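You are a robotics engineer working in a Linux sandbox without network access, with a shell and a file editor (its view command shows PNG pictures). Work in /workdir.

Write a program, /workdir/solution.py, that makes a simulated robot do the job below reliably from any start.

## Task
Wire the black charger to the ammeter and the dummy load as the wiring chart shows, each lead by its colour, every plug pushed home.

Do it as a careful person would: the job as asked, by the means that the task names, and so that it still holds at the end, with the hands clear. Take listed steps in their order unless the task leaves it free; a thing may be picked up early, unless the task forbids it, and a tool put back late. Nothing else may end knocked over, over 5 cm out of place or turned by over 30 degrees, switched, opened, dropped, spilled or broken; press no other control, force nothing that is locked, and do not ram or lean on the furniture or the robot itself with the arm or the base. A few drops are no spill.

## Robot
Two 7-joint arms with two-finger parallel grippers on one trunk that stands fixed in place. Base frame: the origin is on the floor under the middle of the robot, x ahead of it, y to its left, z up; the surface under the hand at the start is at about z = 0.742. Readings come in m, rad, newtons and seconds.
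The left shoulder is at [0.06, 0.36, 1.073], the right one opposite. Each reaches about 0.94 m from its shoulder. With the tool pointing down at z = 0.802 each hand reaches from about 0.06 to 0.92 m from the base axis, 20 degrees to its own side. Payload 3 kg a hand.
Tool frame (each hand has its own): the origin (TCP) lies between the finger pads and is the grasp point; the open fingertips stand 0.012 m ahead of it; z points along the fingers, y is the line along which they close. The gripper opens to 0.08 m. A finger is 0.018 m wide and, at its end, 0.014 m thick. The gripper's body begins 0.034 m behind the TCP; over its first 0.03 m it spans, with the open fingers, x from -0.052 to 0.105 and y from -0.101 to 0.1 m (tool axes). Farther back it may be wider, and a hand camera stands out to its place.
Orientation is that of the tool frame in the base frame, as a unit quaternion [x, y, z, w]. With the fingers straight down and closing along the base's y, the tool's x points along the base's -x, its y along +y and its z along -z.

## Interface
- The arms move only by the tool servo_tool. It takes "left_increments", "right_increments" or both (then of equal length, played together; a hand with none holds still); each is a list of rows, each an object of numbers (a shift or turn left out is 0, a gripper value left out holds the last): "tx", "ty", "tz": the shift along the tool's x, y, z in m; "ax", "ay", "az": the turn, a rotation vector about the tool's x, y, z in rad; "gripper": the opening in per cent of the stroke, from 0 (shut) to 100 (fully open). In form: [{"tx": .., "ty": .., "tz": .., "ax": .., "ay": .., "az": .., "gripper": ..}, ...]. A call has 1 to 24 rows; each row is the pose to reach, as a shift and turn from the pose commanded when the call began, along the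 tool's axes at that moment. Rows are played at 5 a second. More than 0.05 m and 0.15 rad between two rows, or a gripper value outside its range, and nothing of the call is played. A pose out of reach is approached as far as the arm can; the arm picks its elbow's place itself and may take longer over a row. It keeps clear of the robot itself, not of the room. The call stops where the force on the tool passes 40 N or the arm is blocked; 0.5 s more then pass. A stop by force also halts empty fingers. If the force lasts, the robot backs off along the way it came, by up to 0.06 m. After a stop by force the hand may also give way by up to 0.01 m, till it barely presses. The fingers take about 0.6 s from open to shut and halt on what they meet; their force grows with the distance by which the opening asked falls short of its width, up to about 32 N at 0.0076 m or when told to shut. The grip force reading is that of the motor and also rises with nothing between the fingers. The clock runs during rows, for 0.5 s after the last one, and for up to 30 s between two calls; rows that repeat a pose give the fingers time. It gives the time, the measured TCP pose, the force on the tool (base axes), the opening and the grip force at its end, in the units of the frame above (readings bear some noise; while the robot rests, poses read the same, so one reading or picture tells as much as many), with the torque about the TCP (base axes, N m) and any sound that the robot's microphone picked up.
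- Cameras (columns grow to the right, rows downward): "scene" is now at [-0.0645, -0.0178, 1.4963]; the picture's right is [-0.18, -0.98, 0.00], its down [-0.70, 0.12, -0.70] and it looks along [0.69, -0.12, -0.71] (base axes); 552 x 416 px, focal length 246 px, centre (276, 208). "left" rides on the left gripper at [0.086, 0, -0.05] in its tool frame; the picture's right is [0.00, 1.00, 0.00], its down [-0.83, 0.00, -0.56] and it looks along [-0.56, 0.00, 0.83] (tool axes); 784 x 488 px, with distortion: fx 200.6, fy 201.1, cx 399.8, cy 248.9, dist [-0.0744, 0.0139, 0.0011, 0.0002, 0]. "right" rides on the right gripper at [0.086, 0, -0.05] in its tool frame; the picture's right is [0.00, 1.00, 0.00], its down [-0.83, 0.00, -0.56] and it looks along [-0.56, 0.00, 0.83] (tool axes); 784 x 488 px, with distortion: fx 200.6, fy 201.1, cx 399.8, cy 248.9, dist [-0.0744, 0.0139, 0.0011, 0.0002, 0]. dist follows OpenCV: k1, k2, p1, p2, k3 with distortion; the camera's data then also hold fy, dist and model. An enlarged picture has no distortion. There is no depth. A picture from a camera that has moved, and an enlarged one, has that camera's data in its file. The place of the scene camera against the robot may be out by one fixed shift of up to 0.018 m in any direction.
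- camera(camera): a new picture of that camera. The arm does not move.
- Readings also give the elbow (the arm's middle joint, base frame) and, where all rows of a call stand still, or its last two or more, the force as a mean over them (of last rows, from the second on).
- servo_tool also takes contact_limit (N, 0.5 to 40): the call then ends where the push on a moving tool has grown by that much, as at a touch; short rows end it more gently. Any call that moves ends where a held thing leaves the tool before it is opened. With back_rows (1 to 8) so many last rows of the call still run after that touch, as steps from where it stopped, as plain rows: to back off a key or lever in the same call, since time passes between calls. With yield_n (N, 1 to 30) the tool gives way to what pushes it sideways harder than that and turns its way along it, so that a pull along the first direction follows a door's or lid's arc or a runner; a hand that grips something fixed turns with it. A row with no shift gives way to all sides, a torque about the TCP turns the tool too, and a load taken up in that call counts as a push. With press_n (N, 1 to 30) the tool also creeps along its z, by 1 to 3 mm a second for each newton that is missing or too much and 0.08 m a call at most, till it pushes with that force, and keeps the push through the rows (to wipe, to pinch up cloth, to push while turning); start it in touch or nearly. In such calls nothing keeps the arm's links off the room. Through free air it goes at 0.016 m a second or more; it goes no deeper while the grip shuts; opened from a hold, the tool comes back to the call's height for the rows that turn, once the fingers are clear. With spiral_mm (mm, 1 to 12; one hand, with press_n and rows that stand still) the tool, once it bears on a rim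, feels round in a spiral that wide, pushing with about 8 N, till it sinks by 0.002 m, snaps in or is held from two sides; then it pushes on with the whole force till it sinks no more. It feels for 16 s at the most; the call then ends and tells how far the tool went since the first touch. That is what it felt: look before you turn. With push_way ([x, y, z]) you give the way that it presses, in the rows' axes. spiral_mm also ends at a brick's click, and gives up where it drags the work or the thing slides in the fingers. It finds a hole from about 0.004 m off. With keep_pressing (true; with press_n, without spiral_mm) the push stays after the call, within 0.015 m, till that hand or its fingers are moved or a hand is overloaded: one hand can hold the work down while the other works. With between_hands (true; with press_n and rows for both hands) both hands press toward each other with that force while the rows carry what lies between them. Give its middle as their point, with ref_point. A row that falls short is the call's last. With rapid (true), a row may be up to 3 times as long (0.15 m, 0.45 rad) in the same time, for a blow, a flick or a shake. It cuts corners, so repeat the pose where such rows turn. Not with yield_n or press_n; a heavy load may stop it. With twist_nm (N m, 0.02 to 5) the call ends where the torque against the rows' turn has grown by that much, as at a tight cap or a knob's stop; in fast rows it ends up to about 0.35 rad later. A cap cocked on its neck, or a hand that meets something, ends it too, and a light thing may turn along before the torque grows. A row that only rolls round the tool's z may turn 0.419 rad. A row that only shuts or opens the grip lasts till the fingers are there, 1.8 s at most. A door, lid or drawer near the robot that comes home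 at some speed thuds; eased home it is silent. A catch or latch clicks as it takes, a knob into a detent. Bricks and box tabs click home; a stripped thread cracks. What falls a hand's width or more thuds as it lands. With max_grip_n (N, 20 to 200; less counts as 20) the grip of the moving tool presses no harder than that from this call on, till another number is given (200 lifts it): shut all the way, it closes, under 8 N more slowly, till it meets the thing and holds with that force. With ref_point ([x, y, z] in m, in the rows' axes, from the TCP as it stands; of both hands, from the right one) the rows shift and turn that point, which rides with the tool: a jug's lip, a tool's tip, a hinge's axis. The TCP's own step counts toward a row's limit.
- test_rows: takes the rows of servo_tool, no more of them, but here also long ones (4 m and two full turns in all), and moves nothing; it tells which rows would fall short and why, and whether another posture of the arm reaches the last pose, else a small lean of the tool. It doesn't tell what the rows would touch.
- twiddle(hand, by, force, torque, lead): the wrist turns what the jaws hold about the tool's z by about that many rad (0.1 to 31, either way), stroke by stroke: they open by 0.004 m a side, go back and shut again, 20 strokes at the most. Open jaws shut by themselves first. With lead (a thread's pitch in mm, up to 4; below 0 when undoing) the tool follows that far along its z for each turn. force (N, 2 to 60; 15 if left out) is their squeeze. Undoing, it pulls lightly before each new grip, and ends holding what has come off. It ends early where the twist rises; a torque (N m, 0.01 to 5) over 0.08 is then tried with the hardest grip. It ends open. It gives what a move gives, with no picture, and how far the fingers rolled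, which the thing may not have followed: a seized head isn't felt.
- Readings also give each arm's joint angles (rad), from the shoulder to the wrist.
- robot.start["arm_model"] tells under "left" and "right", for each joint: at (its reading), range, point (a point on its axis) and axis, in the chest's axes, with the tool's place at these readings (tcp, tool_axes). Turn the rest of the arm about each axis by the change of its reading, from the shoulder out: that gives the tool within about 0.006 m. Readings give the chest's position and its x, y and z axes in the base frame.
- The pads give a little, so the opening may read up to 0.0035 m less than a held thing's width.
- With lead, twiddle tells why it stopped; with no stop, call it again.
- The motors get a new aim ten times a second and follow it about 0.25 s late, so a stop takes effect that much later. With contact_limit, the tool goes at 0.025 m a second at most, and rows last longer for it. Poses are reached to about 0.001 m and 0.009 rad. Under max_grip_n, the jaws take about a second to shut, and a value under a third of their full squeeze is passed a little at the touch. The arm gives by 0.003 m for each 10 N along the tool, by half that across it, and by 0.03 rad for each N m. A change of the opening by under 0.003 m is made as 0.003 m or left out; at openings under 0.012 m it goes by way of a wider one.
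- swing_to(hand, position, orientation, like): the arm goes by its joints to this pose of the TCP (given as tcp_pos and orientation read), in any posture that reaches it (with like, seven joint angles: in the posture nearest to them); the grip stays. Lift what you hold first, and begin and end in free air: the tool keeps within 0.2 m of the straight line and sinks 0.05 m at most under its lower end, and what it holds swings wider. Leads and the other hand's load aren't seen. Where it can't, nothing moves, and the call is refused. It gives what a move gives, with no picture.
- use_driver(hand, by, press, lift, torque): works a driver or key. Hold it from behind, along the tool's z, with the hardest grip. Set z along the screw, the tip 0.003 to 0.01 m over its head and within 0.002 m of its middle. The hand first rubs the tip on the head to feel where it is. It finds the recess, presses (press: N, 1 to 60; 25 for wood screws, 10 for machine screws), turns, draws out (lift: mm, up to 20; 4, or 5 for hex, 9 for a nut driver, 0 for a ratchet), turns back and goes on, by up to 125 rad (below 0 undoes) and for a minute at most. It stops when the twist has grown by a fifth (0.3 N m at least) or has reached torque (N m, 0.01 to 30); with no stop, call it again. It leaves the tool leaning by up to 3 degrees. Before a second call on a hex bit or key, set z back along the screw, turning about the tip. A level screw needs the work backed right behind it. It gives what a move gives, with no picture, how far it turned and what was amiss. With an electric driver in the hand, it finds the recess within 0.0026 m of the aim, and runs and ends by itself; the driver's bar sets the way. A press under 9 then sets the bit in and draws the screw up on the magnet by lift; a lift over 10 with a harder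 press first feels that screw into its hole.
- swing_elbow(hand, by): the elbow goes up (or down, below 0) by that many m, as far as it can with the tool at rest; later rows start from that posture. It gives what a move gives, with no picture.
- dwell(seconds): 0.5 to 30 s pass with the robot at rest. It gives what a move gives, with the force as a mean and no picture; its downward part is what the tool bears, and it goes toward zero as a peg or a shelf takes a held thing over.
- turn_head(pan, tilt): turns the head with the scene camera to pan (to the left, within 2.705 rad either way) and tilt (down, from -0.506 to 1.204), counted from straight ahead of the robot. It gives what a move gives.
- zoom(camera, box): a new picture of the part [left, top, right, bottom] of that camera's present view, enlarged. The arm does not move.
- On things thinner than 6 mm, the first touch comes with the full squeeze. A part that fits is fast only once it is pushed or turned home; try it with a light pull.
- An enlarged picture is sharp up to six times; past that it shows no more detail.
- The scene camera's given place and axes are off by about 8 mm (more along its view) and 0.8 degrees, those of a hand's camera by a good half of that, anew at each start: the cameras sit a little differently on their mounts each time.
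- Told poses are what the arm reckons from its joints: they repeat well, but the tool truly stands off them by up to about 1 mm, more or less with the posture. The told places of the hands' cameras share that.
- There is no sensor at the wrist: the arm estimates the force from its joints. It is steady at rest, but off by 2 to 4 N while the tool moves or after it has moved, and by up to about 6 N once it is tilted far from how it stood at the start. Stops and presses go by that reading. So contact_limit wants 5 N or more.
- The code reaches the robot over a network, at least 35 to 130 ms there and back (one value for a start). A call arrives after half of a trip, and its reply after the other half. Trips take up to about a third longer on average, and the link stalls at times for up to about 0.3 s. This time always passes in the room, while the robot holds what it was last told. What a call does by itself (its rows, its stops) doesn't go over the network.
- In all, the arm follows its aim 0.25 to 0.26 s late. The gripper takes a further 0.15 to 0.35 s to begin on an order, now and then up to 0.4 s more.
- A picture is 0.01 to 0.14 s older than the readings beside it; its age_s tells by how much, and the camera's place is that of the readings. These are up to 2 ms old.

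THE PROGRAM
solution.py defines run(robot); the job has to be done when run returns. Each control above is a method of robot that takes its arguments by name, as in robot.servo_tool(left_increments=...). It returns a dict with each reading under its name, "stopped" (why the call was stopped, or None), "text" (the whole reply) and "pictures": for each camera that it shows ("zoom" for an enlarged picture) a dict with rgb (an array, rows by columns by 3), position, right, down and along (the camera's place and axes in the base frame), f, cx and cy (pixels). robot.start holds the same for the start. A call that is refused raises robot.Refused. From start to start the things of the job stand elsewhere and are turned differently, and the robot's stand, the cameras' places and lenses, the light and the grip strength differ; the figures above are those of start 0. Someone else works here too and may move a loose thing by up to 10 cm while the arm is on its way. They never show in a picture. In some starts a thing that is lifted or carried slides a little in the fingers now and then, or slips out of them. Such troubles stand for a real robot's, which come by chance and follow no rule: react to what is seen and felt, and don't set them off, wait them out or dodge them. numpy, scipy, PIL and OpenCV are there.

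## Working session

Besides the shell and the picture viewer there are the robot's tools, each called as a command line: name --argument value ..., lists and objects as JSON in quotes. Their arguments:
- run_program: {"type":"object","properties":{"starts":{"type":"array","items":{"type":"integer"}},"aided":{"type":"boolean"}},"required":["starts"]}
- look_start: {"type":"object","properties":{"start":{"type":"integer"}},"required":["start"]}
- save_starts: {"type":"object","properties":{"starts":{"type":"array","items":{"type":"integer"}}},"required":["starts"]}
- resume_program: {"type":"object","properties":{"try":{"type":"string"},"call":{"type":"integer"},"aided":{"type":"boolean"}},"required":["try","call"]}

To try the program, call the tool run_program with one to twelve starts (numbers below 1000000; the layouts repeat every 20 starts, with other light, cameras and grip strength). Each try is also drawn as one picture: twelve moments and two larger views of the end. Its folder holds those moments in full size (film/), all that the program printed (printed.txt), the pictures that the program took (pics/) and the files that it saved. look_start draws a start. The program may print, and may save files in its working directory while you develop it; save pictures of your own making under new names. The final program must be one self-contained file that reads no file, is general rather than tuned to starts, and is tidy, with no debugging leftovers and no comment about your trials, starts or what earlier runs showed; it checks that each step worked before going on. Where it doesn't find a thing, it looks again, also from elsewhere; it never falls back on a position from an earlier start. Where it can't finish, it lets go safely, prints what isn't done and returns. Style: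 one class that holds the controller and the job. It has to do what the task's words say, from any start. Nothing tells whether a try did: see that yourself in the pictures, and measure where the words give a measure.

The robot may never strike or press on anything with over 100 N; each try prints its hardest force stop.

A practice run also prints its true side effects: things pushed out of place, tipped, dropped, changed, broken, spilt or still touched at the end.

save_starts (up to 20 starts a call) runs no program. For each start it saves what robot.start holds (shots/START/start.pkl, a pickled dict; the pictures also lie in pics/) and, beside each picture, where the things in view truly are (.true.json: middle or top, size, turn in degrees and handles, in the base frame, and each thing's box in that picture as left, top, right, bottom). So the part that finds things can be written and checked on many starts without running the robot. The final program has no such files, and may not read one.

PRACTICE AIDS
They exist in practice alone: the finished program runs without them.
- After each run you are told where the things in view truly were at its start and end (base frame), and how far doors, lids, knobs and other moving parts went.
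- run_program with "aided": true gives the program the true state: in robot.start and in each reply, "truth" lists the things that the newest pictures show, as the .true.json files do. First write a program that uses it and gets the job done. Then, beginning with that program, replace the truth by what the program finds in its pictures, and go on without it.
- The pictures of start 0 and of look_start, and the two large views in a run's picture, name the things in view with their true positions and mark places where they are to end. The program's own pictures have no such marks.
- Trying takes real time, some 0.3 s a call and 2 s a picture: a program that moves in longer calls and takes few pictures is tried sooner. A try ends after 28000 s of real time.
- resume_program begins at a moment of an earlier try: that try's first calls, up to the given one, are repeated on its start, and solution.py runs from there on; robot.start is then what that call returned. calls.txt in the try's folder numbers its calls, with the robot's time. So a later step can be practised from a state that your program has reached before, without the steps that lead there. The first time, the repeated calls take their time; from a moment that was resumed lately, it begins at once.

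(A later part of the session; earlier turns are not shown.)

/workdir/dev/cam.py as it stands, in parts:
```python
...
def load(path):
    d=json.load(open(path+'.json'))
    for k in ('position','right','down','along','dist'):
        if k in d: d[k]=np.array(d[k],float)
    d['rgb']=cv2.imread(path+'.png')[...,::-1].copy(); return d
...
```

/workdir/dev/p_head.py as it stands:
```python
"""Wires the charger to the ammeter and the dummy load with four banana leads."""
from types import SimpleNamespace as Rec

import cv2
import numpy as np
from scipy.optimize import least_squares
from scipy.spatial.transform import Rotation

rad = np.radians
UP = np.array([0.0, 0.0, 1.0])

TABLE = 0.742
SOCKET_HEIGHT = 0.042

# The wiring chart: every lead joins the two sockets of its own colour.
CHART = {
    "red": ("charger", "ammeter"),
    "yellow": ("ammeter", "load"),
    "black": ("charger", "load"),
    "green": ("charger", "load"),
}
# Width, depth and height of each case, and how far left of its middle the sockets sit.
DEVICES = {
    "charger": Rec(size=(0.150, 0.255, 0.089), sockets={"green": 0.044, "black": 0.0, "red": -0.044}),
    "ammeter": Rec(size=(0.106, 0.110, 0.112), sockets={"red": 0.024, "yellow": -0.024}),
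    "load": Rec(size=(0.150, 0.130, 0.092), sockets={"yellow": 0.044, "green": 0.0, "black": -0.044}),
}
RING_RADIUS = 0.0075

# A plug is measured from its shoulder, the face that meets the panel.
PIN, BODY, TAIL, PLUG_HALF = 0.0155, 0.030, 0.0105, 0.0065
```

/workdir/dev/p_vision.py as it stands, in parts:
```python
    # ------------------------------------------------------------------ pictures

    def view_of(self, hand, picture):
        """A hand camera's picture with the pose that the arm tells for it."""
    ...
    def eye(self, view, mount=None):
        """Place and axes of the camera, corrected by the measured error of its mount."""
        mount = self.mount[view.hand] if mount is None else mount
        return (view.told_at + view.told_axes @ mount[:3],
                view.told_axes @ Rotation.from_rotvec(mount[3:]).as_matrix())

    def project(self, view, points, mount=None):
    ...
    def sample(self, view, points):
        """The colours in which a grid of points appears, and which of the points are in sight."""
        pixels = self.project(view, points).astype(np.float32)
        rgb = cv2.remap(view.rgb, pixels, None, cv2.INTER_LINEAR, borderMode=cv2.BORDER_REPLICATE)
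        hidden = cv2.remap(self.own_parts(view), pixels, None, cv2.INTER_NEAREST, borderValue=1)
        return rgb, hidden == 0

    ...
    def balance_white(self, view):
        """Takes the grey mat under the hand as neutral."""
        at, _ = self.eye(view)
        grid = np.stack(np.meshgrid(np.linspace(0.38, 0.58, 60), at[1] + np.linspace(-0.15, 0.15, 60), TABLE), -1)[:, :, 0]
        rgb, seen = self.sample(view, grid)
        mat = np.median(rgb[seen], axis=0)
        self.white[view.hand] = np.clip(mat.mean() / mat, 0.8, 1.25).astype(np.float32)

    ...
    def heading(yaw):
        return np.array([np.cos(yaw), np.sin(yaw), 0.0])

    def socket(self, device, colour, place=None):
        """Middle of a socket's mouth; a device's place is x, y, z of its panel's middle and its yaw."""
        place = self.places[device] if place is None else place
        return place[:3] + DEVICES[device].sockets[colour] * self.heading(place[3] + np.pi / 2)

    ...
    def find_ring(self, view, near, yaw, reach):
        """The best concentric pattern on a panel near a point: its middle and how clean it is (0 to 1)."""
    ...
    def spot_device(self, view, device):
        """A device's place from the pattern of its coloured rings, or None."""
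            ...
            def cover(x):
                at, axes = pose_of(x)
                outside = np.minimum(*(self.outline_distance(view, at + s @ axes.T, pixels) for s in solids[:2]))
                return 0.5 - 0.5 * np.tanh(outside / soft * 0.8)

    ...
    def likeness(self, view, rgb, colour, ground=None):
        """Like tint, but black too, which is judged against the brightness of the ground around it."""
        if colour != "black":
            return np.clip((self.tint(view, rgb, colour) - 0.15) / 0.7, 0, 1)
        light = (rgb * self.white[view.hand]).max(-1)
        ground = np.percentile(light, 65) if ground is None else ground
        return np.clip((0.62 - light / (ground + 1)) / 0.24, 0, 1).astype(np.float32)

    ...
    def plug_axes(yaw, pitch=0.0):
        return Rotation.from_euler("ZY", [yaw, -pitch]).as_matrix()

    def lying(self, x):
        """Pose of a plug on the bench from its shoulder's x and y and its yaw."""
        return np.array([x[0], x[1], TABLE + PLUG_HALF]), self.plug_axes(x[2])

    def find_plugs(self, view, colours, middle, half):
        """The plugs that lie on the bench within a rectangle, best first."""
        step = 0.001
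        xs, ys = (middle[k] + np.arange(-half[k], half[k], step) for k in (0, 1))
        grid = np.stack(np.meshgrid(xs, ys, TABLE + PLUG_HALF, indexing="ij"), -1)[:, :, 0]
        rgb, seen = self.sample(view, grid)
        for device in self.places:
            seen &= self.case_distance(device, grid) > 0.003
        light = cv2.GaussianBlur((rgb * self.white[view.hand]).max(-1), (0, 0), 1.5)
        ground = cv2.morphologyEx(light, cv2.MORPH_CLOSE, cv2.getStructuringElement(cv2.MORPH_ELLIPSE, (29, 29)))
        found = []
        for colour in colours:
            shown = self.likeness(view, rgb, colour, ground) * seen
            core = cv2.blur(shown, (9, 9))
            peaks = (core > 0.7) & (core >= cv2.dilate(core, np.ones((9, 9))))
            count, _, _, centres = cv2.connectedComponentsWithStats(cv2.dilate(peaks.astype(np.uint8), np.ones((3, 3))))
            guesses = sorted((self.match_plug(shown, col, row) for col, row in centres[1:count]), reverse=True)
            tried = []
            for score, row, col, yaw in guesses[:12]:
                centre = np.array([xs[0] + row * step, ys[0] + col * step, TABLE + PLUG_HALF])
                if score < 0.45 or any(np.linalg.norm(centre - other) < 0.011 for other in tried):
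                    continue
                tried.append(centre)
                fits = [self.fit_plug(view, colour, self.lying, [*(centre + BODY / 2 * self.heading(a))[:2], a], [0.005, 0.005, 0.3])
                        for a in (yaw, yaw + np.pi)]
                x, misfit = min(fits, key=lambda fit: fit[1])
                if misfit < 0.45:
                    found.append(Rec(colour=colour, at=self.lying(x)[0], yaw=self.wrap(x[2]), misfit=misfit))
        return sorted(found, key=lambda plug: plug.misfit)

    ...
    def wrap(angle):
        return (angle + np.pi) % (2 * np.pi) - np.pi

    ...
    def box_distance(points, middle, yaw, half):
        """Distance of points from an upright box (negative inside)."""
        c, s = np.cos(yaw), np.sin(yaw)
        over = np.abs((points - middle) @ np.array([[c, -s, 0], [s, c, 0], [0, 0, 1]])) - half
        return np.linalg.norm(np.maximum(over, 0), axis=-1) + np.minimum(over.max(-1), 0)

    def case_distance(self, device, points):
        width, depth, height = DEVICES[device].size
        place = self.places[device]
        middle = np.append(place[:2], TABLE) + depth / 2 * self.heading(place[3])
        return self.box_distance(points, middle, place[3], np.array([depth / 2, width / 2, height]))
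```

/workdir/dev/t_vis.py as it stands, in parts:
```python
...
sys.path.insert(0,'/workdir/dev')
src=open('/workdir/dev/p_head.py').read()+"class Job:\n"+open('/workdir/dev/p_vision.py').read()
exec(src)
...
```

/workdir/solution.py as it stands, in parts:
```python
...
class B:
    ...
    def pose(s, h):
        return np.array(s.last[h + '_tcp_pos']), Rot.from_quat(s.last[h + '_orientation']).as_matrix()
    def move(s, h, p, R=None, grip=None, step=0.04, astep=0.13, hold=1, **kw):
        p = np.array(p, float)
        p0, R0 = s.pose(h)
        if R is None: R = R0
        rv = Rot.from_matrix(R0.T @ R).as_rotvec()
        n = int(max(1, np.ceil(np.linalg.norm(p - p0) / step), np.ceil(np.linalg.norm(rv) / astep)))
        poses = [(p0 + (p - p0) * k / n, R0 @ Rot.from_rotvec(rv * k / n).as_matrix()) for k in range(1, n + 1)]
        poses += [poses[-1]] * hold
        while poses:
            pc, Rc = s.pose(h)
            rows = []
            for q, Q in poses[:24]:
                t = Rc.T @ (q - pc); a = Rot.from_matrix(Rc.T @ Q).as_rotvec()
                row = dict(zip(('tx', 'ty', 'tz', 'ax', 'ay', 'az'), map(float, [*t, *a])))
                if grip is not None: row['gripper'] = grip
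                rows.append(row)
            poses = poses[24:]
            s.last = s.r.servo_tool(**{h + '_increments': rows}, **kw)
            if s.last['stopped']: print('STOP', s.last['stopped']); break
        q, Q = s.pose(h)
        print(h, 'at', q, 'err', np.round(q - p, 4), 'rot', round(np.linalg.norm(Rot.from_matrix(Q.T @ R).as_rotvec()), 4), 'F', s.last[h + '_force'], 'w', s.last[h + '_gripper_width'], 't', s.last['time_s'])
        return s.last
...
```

```bash
cd /workdir; cat >> dev/p_head.py <<'E'
HANDS = ("left", "right")
SIDE = {"left": 1, "right": -1}
SHOULDER = np.array([0.06, 0.36, 1.073])
FINGERS_DOWN = np.diag([-1.0, 1.0, -1.0])
GRIP_BACK = 0.021     # the tool's middle grips this far behind a plug's shoulder
GRIP_OPEN = 0.027     # opening with which the fingers go round a plug
HOVER = 0.085         # the last look at a plug is taken from this far above the grip
PUSH = 27             # newtons that send a plug home


class Setback(Exception):
    """A step didn't work; the job looks afresh and plans again."""


E
cat > dev/p_motion.py <<'E'
    """A pose is x, y, z of the tool, then its yaw, its tilt (fingers leaning forward, away from the
    hand's camera) and its roll about the forward direction."""

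    def __init__(self, robot):
        self.robot = robot
        self.reading = robot.start
        self.mount = {hand: np.zeros(6) for hand in HANDS}
        self.white = {hand: np.ones(3, np.float32) for hand in HANDS}
        self.nominal_at, self.nominal_axes, self.aim = {}, {}, {}
        for hand in HANDS:
            at, axes = self.tool(hand)
            view = self.view_of(hand, robot.start["pictures"][hand])
            self.nominal_at[hand] = axes.T @ (view.told_at - at)
            self.nominal_axes[hand] = axes.T @ view.told_axes
            self.aim[hand] = np.array([*at, np.arctan2(-axes[1, 0], -axes[0, 0]), 0.0, 0.0])
        self.places = {}
        self.loose = []
        self.seated = set()
        self.failures = {}
        self.watcher = "right"
        self.clutter = None
        self.random = np.random.default_rng(0)

    # ------------------------------------------------------------------ arms

    def tool(self, hand):
        return np.array(self.reading[hand + "_tcp_pos"]), Rotation.from_quat(self.reading[hand + "_orientation"]).as_matrix()

    def opening(self, hand):
        return self.reading[hand + "_gripper_width"]

    def force(self, hand):
        return np.array(self.reading[hand + "_force"])

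    @staticmethod
    def axes_of(pose):
        return Rotation.from_euler("ZXY", [pose[3], pose[5], -pose[4]]).as_matrix() @ FINGERS_DOWN

    @staticmethod
    def shifted(pose, shift):
        return pose + np.append(shift, np.zeros(3))

    @staticmethod
    def raised(pose, z):
        return np.array([*pose[:2], z, *pose[3:]])

    @staticmethod
    def between(poses, step, turn):
        """The poses along a path, at most a step and a turn apart."""
        out = []
        for a, b in zip(poses, poses[1:]):
            count = int(max(1, np.ceil(np.linalg.norm((b - a)[:3]) / step), np.ceil(np.abs((b - a)[3:]).sum() / turn)))
            out += [a + (b - a) * k / count for k in range(1, count + 1)]
        return out

    def rows(self, hand, poses, **extra):
        at, axes = self.tool(hand)
        return [dict(zip(("tx", "ty", "tz", "ax", "ay", "az"),
                         map(float, [*(axes.T @ (pose[:3] - at)), *Rotation.from_matrix(axes.T @ self.axes_of(pose)).as_rotvec()])),
                     **extra) for pose in poses]

    def servo(self, hand, rows, **options):
        self.reading = self.robot.servo_tool(**{hand + "_increments": rows}, **options)
        return self.reading["stopped"]

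    def here(self, hand):
        """The measured pose, with its yaw counted on from the last one aimed at."""
        at, axes = self.tool(hand)
        yaw, roll, tilt = Rotation.from_matrix(axes @ FINGERS_DOWN).as_euler("ZXY")
        return np.array([*at, self.aim[hand][3] + self.wrap(yaw - self.aim[hand][3]), -tilt, roll])

    def move(self, hand, *path, step=0.04, opening=None, touch=None):
        """Goes through the poses. With touch (N) it ends at a contact and tells so; any other stop is a setback."""
        poses = self.between([self.here(hand), *path], step, 0.125)
        extra = {} if opening is None else {"gripper": opening / 0.08 * 100}
        options = {} if touch is None else {"contact_limit": touch}
        while poses:
            batch, poses = poses[:23], poses[23:]
            stopped = self.servo(hand, self.rows(hand, batch + batch[-1:] * (not poses), **extra), **options)
            self.aim[hand] = batch[len(batch) // 2]
            self.aim[hand] = self.here(hand)
            if stopped and touch and "force" in stopped:
                return True
            if stopped:
                raise Setback(f"the {hand} arm {stopped}")
            if np.abs(self.aim[hand] - batch[-1])[:3].max() > 0.02 or np.abs(self.aim[hand] - batch[-1])[3:].max() > 0.1:
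                raise Setback(f"the {hand} arm fell short of its aim")
        return False

    def settle(self, hand, pose):
        """Takes out the last millimetre of a move."""
        for _ in range(3):
            error = np.abs(self.here(hand) - pose)
            if error[:3].max() < 0.0006 and error[3:].max() < 0.01:
                break
            self.move(hand, pose)

    def grip(self, hand, opening):
        self.servo(hand, [{"gripper": opening / 0.08 * 100}] * 2)

    def press(self, hand, way, newtons, seconds, **options):
        """Pushes along a direction of the base frame; tells whether a snap was heard."""
        way = self.tool(hand)[1].T @ way
        self.servo(hand, [{}] * int(5 * seconds), press_n=newtons, push_way=way.tolist(), **options)
        return "snap" in self.reading["text"]

    def picture(self, hand):
        return self.view_of(hand, self.robot.camera(camera=hand)["pictures"][hand])

    def close_up(self, hand, points, margin):
        """An enlarged picture of the surroundings of some points."""
        at, axes = self.tool(hand)
        view = self.view_of(hand, self.robot.start["pictures"][hand])
        view.told_at, view.told_axes = at + axes @ self.nominal_at[hand], axes @ self.nominal_axes[hand]
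        around = np.reshape(points, (-1, 1, 3)) + margin * np.vstack([np.eye(3), -np.eye(3)])
        pixels = self.project(view, around.reshape(-1, 3))
        size = np.array(view.rgb.shape[1::-1])
        half = size / 2 * np.clip((np.ptp(pixels, axis=0) / size).max(), 1 / 6, 0.6)
        middle = np.clip((pixels.min(0) + pixels.max(0)) / 2, half, size - half)
        box = [int(v) for v in (*np.ceil(middle - half), *np.floor(middle + half))]
        return self.view_of(hand, self.robot.zoom(camera=hand, box=box)["pictures"]["zoom"])

    # ------------------------------------------------------------------ reach and clearance

    def stretch(self, hand, pose):
        """Distance from the shoulder to the wrist, and the wrist's bearing from the shoulder."""
        along = self.axes_of(pose)[:, 2]
        arm = pose[:3] - 0.207 * along - SHOULDER * [1, SIDE[hand], 1]
        return np.hypot(arm @ along, np.linalg.norm(np.cross(arm, along)) - 0.088), np.arctan2(arm[1], arm[0])

    def within_reach(self, hand, pose):
        """The pose with its yaw in the range of this hand's last joint, or None if it is out of reach."""
        length, bearing = self.stretch(hand, pose)
        middle = bearing - SIDE[hand] * rad(45)
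        turn = self.wrap(pose[3] - middle)
        if length > 0.695 or abs(turn) > rad(152):
            return None
        return np.array([*pose[:3], middle + turn, *pose[4:]])

    def arm_follows(self, hand, path):
        poses = self.between([self.here(hand), *path], 1.0, 1.2)
        try:
            return "fall short" not in self.robot.test_rows(**{hand + "_increments": self.rows(hand, poses)})["text"]
        except self.robot.Refused:
            return False

    @staticmethod
    @lru_cache(None)
    def hand_points(opening):
        """Points on the fingers, and on the rest of the hand and wrist, in the tool's frame."""
        def block(xs, ys, zs):
            return np.stack(np.meshgrid(xs, ys, zs), -1).reshape(-1, 3)

        span = np.linspace
        fingers = [block(span(-0.009, 0.009, 4), side * (opening / 2 + np.array(ys)), [z]) for side in (-1, 1)
                   for z, ys in ((0.012, (0, 0.007, 0.014)), (0.005, (0, 0.014)), (-0.002, (0, 0.015)), (-0.01, (0, 0.018)),
                                 (-0.018, (0.006, 0.022)), (-0.026, (0.006, 0.026)))]
        palm = block(span(-0.019, 0.019, 5), span(-0.101, 0.101, 35), [-0.034])
        flanks = [block([-x, x], span(-0.101, 0.101, 21), [z]) for x, z in ((0.019, -0.044), (0.019, -0.054), (0.02, -0.064), (0.025, -0.08), (0.032, -0.1))]
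        back = block(span(-0.052, -0.022, 7), span(-0.025, 0.025, 7), [-0.045, -0.06, -0.08])
        camera = [block([x], span(-0.018, 0.018, 5), [z]) for x, z in ((0.1, -0.054), (0.106, -0.064), (0.088, -0.06), (0.075, -0.068))]
        angles = span(0, 2 * np.pi, 20, endpoint=False)
        wrist = [np.stack([r * np.cos(angles), r * np.sin(angles), np.full(20, z)], 1) for r, z in ((0.046, -0.1), (0.05, -0.15), (0.06, -0.2))]
        return np.vstack(fingers), np.vstack([palm, *flanks, back, *camera, *wrist])

    def seated_plug(self, device, colour):
        return Rec(colour=colour, at=self.socket(device, colour), yaw=self.places[device][3])

    def clearance(self, pose, opening, ignore=(), seated=None):
        """The hand's least distance from the cases, the plugs and (fingers apart) the bench."""
        axes = self.axes_of(pose)
        fingers, rest = (pose[:3] + part @ axes.T for part in self.hand_points(opening))
        points = np.vstack([fingers, rest])
        least = min(rest[:, 2].min() - TABLE, *(self.case_distance(device, points).min() for device in self.places))
        points = points[points[:, 2] < TABLE + SOCKET_HEIGHT + 0.03]
        plugs = [self.seated_plug(*key) for key in (self.seated if seated is None else seated)]
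        for plug in plugs + [p for p in self.loose if not any(p is other for other in ignore)]:
            if len(points) and np.linalg.norm(plug.at - pose[:3]) < 0.18:
                ahead = self.heading(plug.yaw)
                for middle, half in ((-BODY / 2, (BODY / 2, PLUG_HALF, PLUG_HALF)), (-0.0125, (0.028, 0.003, 0.003))):
                    least = min(least, self.box_distance(points, plug.at + middle * ahead, plug.yaw, np.array(half)).min())
        return least

    def route(self, hand, start, goal, opening, ignore=()):
        """Poses that lead from start to goal: up, across at the lowest free height, and down."""
        for height in (0.075, 0.10, 0.13, 0.17):
            a, b = (self.raised(pose, max(pose[2], TABLE + height)) for pose in (start, goal))
            if all(self.clearance(pose, opening, ignore) > 0.012 for pose in self.between([a, b], 0.02, 0.15)[:-1]):
                break
        return [a, b, goal]

    def travel(self, hand, goal, opening=None, step=0.04):
        """Takes a hand to a pose, with the other hand out of its way."""
        self.park(HANDS[1 - HANDS.index(hand)])
        width = round(max(self.opening(hand), opening or 0), 3)
        self.move(hand, *self.route(hand, self.here(hand), goal, width), opening=opening, step=step)

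    def park(self, hand):
        goal = np.array([0.36, SIDE[hand] * 0.52, 1.05, 0, 0, 0])
        now = self.here(hand)
        if np.abs(now - goal).max() > 0.02:
            self.move(hand, self.raised(now, max(now[2], TABLE + 0.15)), goal, step=0.048)

E
cat > dev/p_job.py <<'E'
    # ------------------------------------------------------------------ survey

    def camera_pose(self, hand, at, yaw, tilt):
        """The tool's pose that puts the hand's camera at a point."""
        pose = np.array([*at, yaw, tilt, 0.0])
        return self.shifted(pose, -self.axes_of(pose) @ self.nominal_at[hand])

    def panel_line(self):
        """The x of the fixed panels and the y of the middle of the three cases."""
        return self.places["ammeter"][0], (self.places["charger"][1] + self.places["load"][1]) / 2

    def find_devices(self):
        for hand, x, y in (("right", 0.36, 0.0), ("right", 0.46, -0.12), ("left", 0.36, 0.16), ("left", 0.48, 0.24), ("right", 0.28, 0.0)):
            self.travel(hand, self.camera_pose(hand, (x, y, TABLE + 0.30), 0, rad(15)), opening=0.08)
            self.balance_white(self.picture(hand))
            view = self.close_up(hand, [(x + 0.3, y + dy, TABLE + SOCKET_HEIGHT) for dy in (-0.33, 0.33)], 0.03)
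            for device in DEVICES:
                place = None if device in self.places else self.spot_device(view, device)
                if place is not None:
                    self.places[device] = place
            if len(self.places) == len(DEVICES):
                return
        raise Setback("not found: " + ", ".join(d for d in DEVICES if d not in self.places))

    def sight_rings(self, view, devices, reach, skip=()):
        """Where the free sockets of some devices show in a picture."""
        sightings = []
        for device in devices:
            yaw = self.places[device][3]
            for colour in DEVICES[device].sockets:
                near = self.socket(device, colour)
                ray = near - self.eye(view)[0]
                distance = np.linalg.norm(ray)
                if (device, colour) in self.seated or (device, colour) in skip or ray @ self.heading(yaw) < 0.45 * distance:
                    continue
                point, score = self.find_ring(view, near, yaw, reach)
                if score > 0.45:
                    sightings.append(Rec(view=view, device=device, colour=colour, point=point, pixel=self.project(view, point),
                                         metres=distance / view.focal[0], error=0.0002 + 0.3 * distance / view.focal[0]))
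        return sightings

    def adjust(self, sightings):
        """Fits the devices' places and the errors of the camera mounts to all sightings of the rings."""
        before = np.concatenate([self.mount[hand] for hand in HANDS] + [self.places[device] for device in DEVICES])
        prior = np.append(np.zeros(12), before[12:])
        spread = np.array(([0.004] * 3 + [0.01] * 3) * 2 + [0.03, 0.03, 0.002, 0.2] * 3)

        def unpack(z):
            x = prior + z * spread
            return dict(zip(HANDS, x[:12].reshape(2, 6))), dict(zip(DEVICES, x[12:].reshape(3, 4)))

        def residual(z):
            mounts, places = unpack(z)
            misses = [(self.project(s.view, self.socket(s.device, s.colour, places[s.device]), mounts[s.view.hand]) - s.pixel)
                      * s.metres / s.error for s in sightings]
            heights = [(place[2] - TABLE - SOCKET_HEIGHT) / 0.0007 for place in places.values()]
            return np.concatenate([*misses, heights, z])

        self.mount, self.places = unpack(least_squares(residual, (before - prior) / spread, loss="soft_l1", max_nfev=25).x)

    def calibrate(self):
        """Each hand looks at the sockets from several sides, which gives their places and its camera's error."""
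        sightings = []
        for hand, devices in (("right", ("ammeter", "load")), ("left", ("ammeter", "charger"))):
            x = min(self.places[device][0] for device in devices)
            y = np.mean([self.places[device][1] for device in devices])
            own = 0
            for back, aside, height, yaw, tilt in ((0.25, 0, 0.28, 0, 0), (0.14, 0.1, 0.2, -50, 0), (0.21, 0, 0.09, 0, 25),
                                                   (0.19, -0.1, 0.13, 35, 20), (0.13, 0, 0.2, 0, -15)):
                pose = self.camera_pose(hand, (x - back, y + SIDE[hand] * aside, TABLE + height), SIDE[hand] * rad(yaw), rad(tilt))
                while self.within_reach(hand, pose) is None or self.clearance(pose, 0.08) < 0.02:
                    pose = self.shifted(pose, [-0.02, SIDE[hand] * 0.015, 0.005])
                self.travel(hand, pose, opening=0.08)
                view = self.picture(hand)
                if not own:
                    self.balance_white(view)
                seen = self.sight_rings(view, DEVICES, 0.014 if own < 12 else 0.008)
                own += len(seen)
                sightings += seen
                self.adjust(sightings)
            if own < 10:
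                raise Setback(f"the {hand} camera saw too few sockets")

    def update_charger(self, hand):
        """The charger stands loose, so its place is checked on its free sockets at every look round."""
        free = [c for c in DEVICES["charger"].sockets if ("charger", c) not in self.seated]
        if not free:
            return
        view = self.close_up(hand, self.places["charger"][:3], 0.13)
        seen = self.sight_rings(view, ["charger"], 0.005)
        if not seen:
            place = self.spot_device(view, "charger")
            if place is not None:
                self.places["charger"] = place

    def look_round(self, attempt=0):
        """Looks over the bench from above and lists the plugs that are still to be wired."""
        hand = self.watcher
        x, y = self.panel_line()
        back, aside, height = ((0.25, 0, 0.33), (0.2, 0.17, 0.27), (0.2, -0.17, 0.27), (0.32, 0, 0.25), (0.14, 0, 0.25))[attempt % 5]
        pose = self.camera_pose(hand, (x - back, y + aside + SIDE[hand] * 0.04, TABLE + height), 0, 0)
        if self.within_reach(hand, pose) is None:
            hand = self.watcher = HANDS[1 - HANDS.index(hand)]
        self.travel(hand, pose, opening=0.08, step=0.048)
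        view = self.picture(hand)
        self.update_charger(hand)
        middle, half = (x - 0.1, y), (0.26, 0.5)
        wanted = {colour: sum((device, colour) not in self.seated for device in CHART[colour]) for colour in CHART}
        found = self.find_plugs(view, [colour for colour in CHART if wanted[colour]], middle, half)
        self.loose = [plug for colour in CHART for plug in [p for p in found if p.colour == colour][:wanted[colour]]]
        self.clutter = self.cable_map(view, middle, half)

    # ------------------------------------------------------------------ planning

    def grip_pose(self, plug, tilt, reverse=False):
        """The pose that grips a lying plug with the fingertips just off the bench."""
        height = 0.012 * np.cos(tilt) + 0.009 * abs(np.sin(tilt)) + 0.0008
        back = BODY / 2 + (GRIP_BACK - BODY / 2) * tilt / rad(28) * (-1 if reverse else 1)
        at = plug.at - back * self.heading(plug.yaw)
        return np.array([at[0], at[1], TABLE + height, plug.yaw + np.pi * reverse, tilt, 0.0])

    def hold_of(self, plug, pose):
        """How a plug lies in the hand: how far its shoulder is ahead of and above the tool's middle when
        the plug is level, and the tilt that the tool then has."""
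        offset = plug.at - pose[:3]
        return np.array([offset @ self.heading(pose[3]), offset[2], pose[4]])

    def holding_pose(self, hold, at, yaw, roll=0.0):
        """The tool's pose that brings a held plug's shoulder level to a point."""
        offset = Rotation.from_euler("ZX", [yaw, roll]).apply([hold[0], 0, hold[1]])
        return np.array([*(at - offset), yaw, hold[2], roll])

    def seat_pose(self, hand, hold, device, colour, seated=None):
        """The pose at which a held plug is home, rolled as far as the neighbours require, or None."""
        others = (self.seated if seated is None else seated) - {(device, colour)}
        best, best_score = None, -np.inf
        for roll in (0, 8, -8, 16, -16, 23, -23, 29, -29, 34, -34, 38, -38):
            pose = self.within_reach(hand, self.holding_pose(hold, self.socket(device, colour), self.places[device][3], rad(roll)))
            if pose is not None:
                room = self.clearance(pose, 0.021, seated=others)
                score = min(room, 0.005) - abs(roll) * 2e-5
                if room > 0.0005 and score > best_score:
                    best, best_score = pose, score
                if room > 0.005:
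                    break
        return best

    def finger_clutter(self, plug):
        """The share of the fingers' landing places beside a plug that cables cover."""
        along, across = np.meshgrid(np.linspace(-0.028, -0.004, 13), np.r_[-0.027:-0.01:0.002, 0.011:0.028:0.002])
        points = plug.at + along[..., None] * self.heading(plug.yaw) + across[..., None] * self.heading(plug.yaw + np.pi / 2)
        return self.clutter(points).mean()

    def grip_fits(self, hand, plug, tilt, reverse=False, ignore=()):
        """The grip pose if the arm reaches it and the hand has room on its way down, else None."""
        pose = self.within_reach(hand, self.grip_pose(plug, tilt, reverse))
        if pose is None or any(self.clearance(self.shifted(pose, UP * z), GRIP_OPEN, (plug, *ignore)) < 0.004 for z in (0, 0.02, 0.04)):
            return None
        return pose

    def direct_moves(self, plug, devices, ignore=()):
        """The ways to take a plug from where it lies straight to a socket."""
        for device in devices:
            for hand in HANDS:
                for tilt in (rad(27), rad(22), rad(31), rad(15)):
                    pose = self.grip_fits(hand, plug, tilt, ignore=ignore)
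                    seat = None if pose is None else self.seat_pose(hand, self.hold_of(plug, pose), device, plug.colour)
                    if seat is not None:
                        strain = max(self.stretch(hand, p)[0] for p in (pose, seat))
                        cost = 10 * max(strain - 0.64, 0) + 0.3 * abs(pose[3] - seat[3]) + abs(seat[5]) + 3 * self.finger_clutter(plug)
                        yield Rec(act=self.wire, plug=plug, hand=hand, tilt=tilt, reverse=False, device=device, cost=cost, path=[pose, seat])
                        break

    def staging_moves(self, plug, devices):
        """The ways to lay a plug down elsewhere so that it can be wired from there."""
        x, y = self.panel_line()
        anchors = [self.socket(*key) for key in self.seated if key[1] == plug.colour]
        grips = [(hand, rad(tilt), reverse, self.grip_fits(hand, plug, rad(tilt), reverse))
                 for hand in HANDS for reverse in (False, True) for tilt in (8, 25, -20)]
        grips = [grip for grip in grips if grip[3] is not None]
        spots = []
        for back in np.arange(0.08, 0.25, 0.02):
            for aside in np.arange(-0.3, 0.31, 0.03):
                for yaw in rad(np.array([-45, -22, 0, 22, 45])):
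                    spot = Rec(colour=plug.colour, at=np.array([x - back, y + aside, TABLE + PLUG_HALF]), yaw=yaw)
                    if all(np.linalg.norm(spot.at - anchor) < LEAD_REACH for anchor in anchors):
                        ground = spot.at + np.mgrid[-0.05:0.025:0.004, -0.03:0.031:0.004, 0:1].reshape(3, -1).T @ self.plug_axes(yaw).T
                        spot.cost = (12 * self.clutter(ground).mean() + np.linalg.norm(spot.at - plug.at)
                                     + 0.15 * abs(self.wrap(yaw - plug.yaw)) + 0.1 * abs(yaw) + 0.05 * self.random.random())
                        spots.append(spot)
        count = 0
        for spot in sorted(spots, key=lambda s: s.cost) if grips else []:
            for hand, tilt, reverse, pose in grips:
                down = self.grip_fits(hand, spot, tilt, reverse, ignore=(plug,))
                if down is not None and abs(down[3] - pose[3]) < rad(200):
                    if any(self.stretch(m.hand, m.path[0])[0] < 0.675 for m in self.direct_moves(spot, devices, ignore=(plug,))):
                        count += 1
                        yield Rec(act=self.relay, plug=plug, hand=hand, tilt=tilt, reverse=reverse, spot=spot, path=[pose, down],
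                                  cost=spot.cost + 3 * self.finger_clutter(plug))
                    break
            if count >= 4:
                return

    def next_move(self, colour):
        plugs = [plug for plug in self.loose if plug.colour == colour]
        devices = [device for device in CHART[colour] if (device, colour) not in self.seated]
        for kind in (self.direct_moves, self.staging_moves, self.raking_moves):
            for move in sorted((move for plug in plugs for move in kind(plug, devices)), key=lambda m: m.cost):
                path = [p for pose in move.path for p in (self.shifted(pose, UP * HOVER), pose, self.shifted(pose, UP * HOVER))]
                if self.arm_follows(move.hand, path[:-1]):
                    return move
        return None

    def lead_order(self):
        """Begun leads first, then those that others would block, then from the panels toward the robot."""
        hold = np.array([GRIP_BACK, -0.009, rad(27)])
        everything = {(device, colour) for colour in CHART for device in CHART[colour]}

        def rank(colour):
            free = [device for device in CHART[colour] if (device, colour) not in self.seated]
            blocked = any(all(self.seat_pose(hand, hold, device, colour, everything) is None for hand in HANDS) for device in free)
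            return len(free), not blocked, -np.mean([p.at[0] for p in self.loose if p.colour == colour])

        return sorted({plug.colour for plug in self.loose}, key=rank)

    # ------------------------------------------------------------------ handling

    def pick(self, move):
        """Looks at the plug once more from close by, grips it and tells how it lies in the hand."""
        hand, plug = move.hand, move.plug
        self.watcher = hand
        for _ in range(3):
            hover = self.shifted(self.within_reach(hand, self.grip_pose(plug, move.tilt, move.reverse)), UP * HOVER)
            self.travel(hand, hover, opening=GRIP_OPEN)
            view = self.close_up(hand, plug.at - 0.012 * self.heading(plug.yaw), 0.045)
            near = [p for p in self.find_plugs(view, [plug.colour], plug.at - 0.015 * self.heading(plug.yaw), (0.05, 0.05))
                    if np.linalg.norm(p.at - plug.at) < 0.035 and p.misfit < 0.3]
            if not near:
                raise Setback(f"the {plug.colour} plug isn't where it was seen")
            seen = min(near, key=lambda p: np.linalg.norm(p.at - plug.at))
            agrees = np.linalg.norm(seen.at - plug.at) < 0.012 and abs(self.wrap(seen.yaw - plug.yaw)) < 0.25
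            plug.at, plug.yaw = seen.at, seen.yaw
            pose = self.grip_fits(hand, plug, move.tilt, move.reverse)
            if pose is None:
                raise Setback(f"there is no room to grip the {plug.colour} plug")
            if agrees:
                break
        above = self.shifted(pose, UP * 0.018)
        self.move(hand, self.shifted(pose, UP * 0.05), above, step=0.025)
        self.settle(hand, above)
        if self.move(hand, pose, step=0.004, touch=7) and self.here(hand)[2] > pose[2] + 0.0035:
            raise Setback(f"something is in the way of the fingers at the {plug.colour} plug")
        self.grip(hand, 0)
        if not self.holds_plug(hand):
            raise Setback(f"the fingers shut to {self.opening(hand)} m, which isn't a plug")
        self.loose = [other for other in self.loose if other is not plug]
        return self.hold_of(plug, self.here(hand))

    def holds_plug(self, hand):
        return 0.0105 < self.opening(hand) < 0.0138

    def carry(self, hand, goal):
        now = self.here(hand)
        path = self.route(hand, now, goal, 0.013)
        self.move(hand, self.raised(now, min(now[2] + 0.02, path[0][2])), *path, step=0.022)
        if not self.holds_plug(hand):
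            raise Setback("the plug slipped out of the fingers")

    def let_go(self, hand):
        """Opens the fingers and draws them off along their own line, then upward."""
        self.grip(hand, 0.022)
        clear = self.shifted(self.here(hand), -0.035 * self.tool(hand)[1][:, 2])
        self.move(hand, clear, self.shifted(clear, [-0.01, 0, 0.04]), step=0.018)

    def lay_down(self, hand, pose):
        self.carry(hand, self.shifted(pose, UP * 0.015))
        self.move(hand, pose, step=0.004, touch=6)
        self.let_go(hand)

    def relay(self, move):
        self.pick(move)
        self.lay_down(move.hand, move.path[1])

    def wire(self, move):
        hand, device, colour = move.hand, move.device, move.plug.colour
        hold = self.pick(move)
        seat = self.seat_pose(hand, hold, device, colour)
        if seat is None:
            raise Setback("no room at the socket")
        ahead = self.heading(seat[3])
        self.carry(hand, self.shifted(seat, -0.045 * ahead + 0.02 * UP))
        hold = self.measure_hold(hand, colour, hold)
        seat = self.seat_pose(hand, hold, device, colour)
        if seat is None:
            raise Setback("no room at the socket")
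        before = self.shifted(seat, -(PIN + 0.004) * ahead)
        self.move(hand, self.shifted(before, -0.01 * ahead), before, step=0.015)
        self.settle(hand, before)
        snapped = self.press(hand, ahead, PUSH, 1, spiral_mm=4)
        short = (seat - self.here(hand))[:3] @ ahead
        if not snapped and short < PIN - 0.005:
            snapped = self.press(hand, ahead, 30, 2)
            short = (seat - self.here(hand))[:3] @ ahead
        self.log_insert(hand, seat, snapped, short)
        self.press(hand, ahead, 2, 1.6)
        if not snapped and short > 0.002:
            self.move(hand, self.shifted(self.here(hand), -0.035 * ahead), step=0.005)
            raise Setback(f"the {colour} plug didn't go into the {device}")
        self.let_go(hand)
        self.seated.add((device, colour))

    def raking_moves(self, plug, devices):
        """The ways to draw a plug away from the cases with the shut fingertips."""
        yaw = 0.0
        ahead = self.heading(yaw)
        middle = plug.at - RAKE_BACK * self.heading(plug.yaw)
        for hand in HANDS:
            for beyond in np.arange(0.02, -0.006, -0.002):
                for tilt in rad(np.array([12, 20, 27, 33])):
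                    height = 0.012 * np.cos(tilt) + 0.009 * np.sin(tilt) + 0.0015
                    heel = 0.012 * np.sin(tilt) - 0.009 * np.cos(tilt)
                    start = self.within_reach(hand, np.array([*(middle + (beyond - heel) * ahead)[:2], TABLE + height, yaw, tilt, 0]))
                    if start is not None and all(self.clearance(self.shifted(start, UP * z), 0, (plug,)) > 0.0015 for z in (0, 0.02)):
                        room = min(self.case_distance(device, middle) for device in self.places)
                        end = self.shifted(start, -(beyond + max(0.115 - room, 0.03)) * ahead)
                        yield Rec(act=self.rake, plug=plug, hand=hand, path=[start, end], beyond=beyond,
                                  cost=self.stretch(hand, start)[0] - 10 * room)
                        break
                else:
                    continue
                break

    def rake(self, move):
        hand, (start, end) = move.hand, move.path
        self.watcher = hand
        self.travel(hand, self.shifted(start, UP * 0.03), opening=0)
        self.settle(hand, self.shifted(start, UP * 0.02))
        landed = self.move(hand, start, step=0.004, touch=6)
        poses = self.between([self.here(hand), self.raised(end, self.here(hand)[2])], 0.006, 0.1)
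        if landed:
            self.servo(hand, self.rows(hand, poses[:24]), press_n=5, push_way=(self.tool(hand)[1].T @ -UP).tolist())
        else:
            self.move(hand, end, step=0.006, touch=12)
        now = self.shifted(self.here(hand), 0.006 * self.heading(start[3]))
        self.move(hand, self.shifted(now, 0.003 * UP), self.shifted(now, 0.05 * UP), step=0.02)

    def recover(self):
        """Puts down whatever a hand still holds and lifts both hands clear."""
        for hand in HANDS:
            now = self.here(hand)
            if now[2] > TABLE + 0.16:
                continue
            if 0.002 < self.opening(hand) < 0.02 and now[2] > TABLE + 0.025:
                goal = now * [1, 1, 1, 1, 1, 0]
                goal[0] = min(goal[0], self.panel_line()[0] - 0.12)
                self.move(hand, goal, step=0.02)
                self.move(hand, self.raised(goal, TABLE + 0.016), step=0.004, touch=6)
            self.let_go(hand)

    def run(self):
        self.find_devices()
        self.calibrate()
        self.watcher = "left"
        looks = 0
        for _ in range(40):
            if len(self.seated) == 8:
                break
            try:
                self.look_round(looks)
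                move = next(filter(None, map(self.next_move, self.lead_order())), None)
                looks = 0 if move else looks + 1
                if move:
                    move.act(move)
                elif looks > 5:
                    break
            except Setback as setback:
                print("Trying again:", setback)
                self.recover()
        for hand in HANDS:
            self.park(hand)
E
python3 - <<'E'
import re
p='/workdir/dev/p_head.py'; s=open(p).read()
s=s.replace("from types import","from functools import lru_cache\nfrom types import").replace("PUSH = 27 ","LEAD_REACH = 0.40     # a plug is never laid farther than this from its seated twin\nRAKE_BACK = 0.018\nPUSH = 27 ")
open(p,'w').write(s)
p='/workdir/dev/p_vision.py'; s=open(p).read()
a=s.index("    def find_plugs"); b=s.index("        found = []\n")
s=s[:a]+'''    def top_view(self, view, middle, half):
        """The bench seen from straight above, a millimetre to a cell: the first cell's place, the colours,
        the brightness of the ground, and which cells are free bench in sight."""
        xs, ys = (middle[k] + np.arange(-half[k], half[k], 0.001) for k in (0, 1))
        grid = np.stack(np.meshgrid(xs, ys, TABLE + 0.005, indexing="ij"), -1)[:, :, 0]
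        rgb, seen = self.sample(view, grid)
        for device in self.places:
            seen &= self.case_distance(device, grid) > 0.003
        light = cv2.GaussianBlur((rgb * self.white[view.hand]).max(-1), (0, 0), 1.5)
        ground = cv2.morphologyEx(light, cv2.MORPH_CLOSE, cv2.getStructuringElement(cv2.MORPH_ELLIPSE, (29, 29)))
        return grid[0, 0], rgb, ground, seen

    def cable_map(self, view, middle, half):
        """A function that tells for points of the bench how far cables or other things cover them (0 to 1)."""
        corner, rgb, ground, seen = self.top_view(view, middle, half)
        covered = np.max([self.likeness(view, rgb, colour, ground) for colour in CHART], 0)
        covered = np.where(seen & (ground > 0.35 * np.median(ground[seen])), np.minimum(2 * covered, 1), 0.5)

        def clutter(points):
            cells = np.clip(np.round((points - corner)[..., :2] * 1000).astype(int), 0, np.array(covered.shape) - 1)
            return covered[cells[..., 0], cells[..., 1]]

        return clutter

    def has_cable(self, view, plug):
        """How clearly a thin line of the plug's colour leaves its tail, from 0 to 1."""
        tail = plug.at - (BODY + TAIL) * self.heading(plug.yaw) - 0.002 * UP
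        angles, lengths = np.meshgrid(plug.yaw + np.pi + rad(np.arange(-72, 73, 3)), np.linspace(0.008, 0.026, 10))
        rgb, seen = self.sample(view, tail + lengths[..., None] * np.stack([np.cos(angles), np.sin(angles), 0 * angles], -1))
        rgb = rgb * self.white[view.hand]
        difference = rgb - np.median(rgb, axis=1, keepdims=True)
        way = np.array({"red": (0.6, -0.6, -0.5), "yellow": (0.5, 0.3, -0.9), "green": (-0.9, 0.7, -0.2), "black": (-0.4, -0.4, -0.4)}[plug.colour])
        strength = np.clip(difference @ way / (0.15 * np.median(rgb) + 3), 0, 1) * seen
        return float(cv2.dilate(strength, np.ones((1, 5))).mean(0).max())

    def find_plugs(self, view, colours, middle, half):
        """The plugs that lie on the bench within a rectangle, best first."""
        corner, rgb, ground, seen = self.top_view(view, middle, half)
'''+s[b:]
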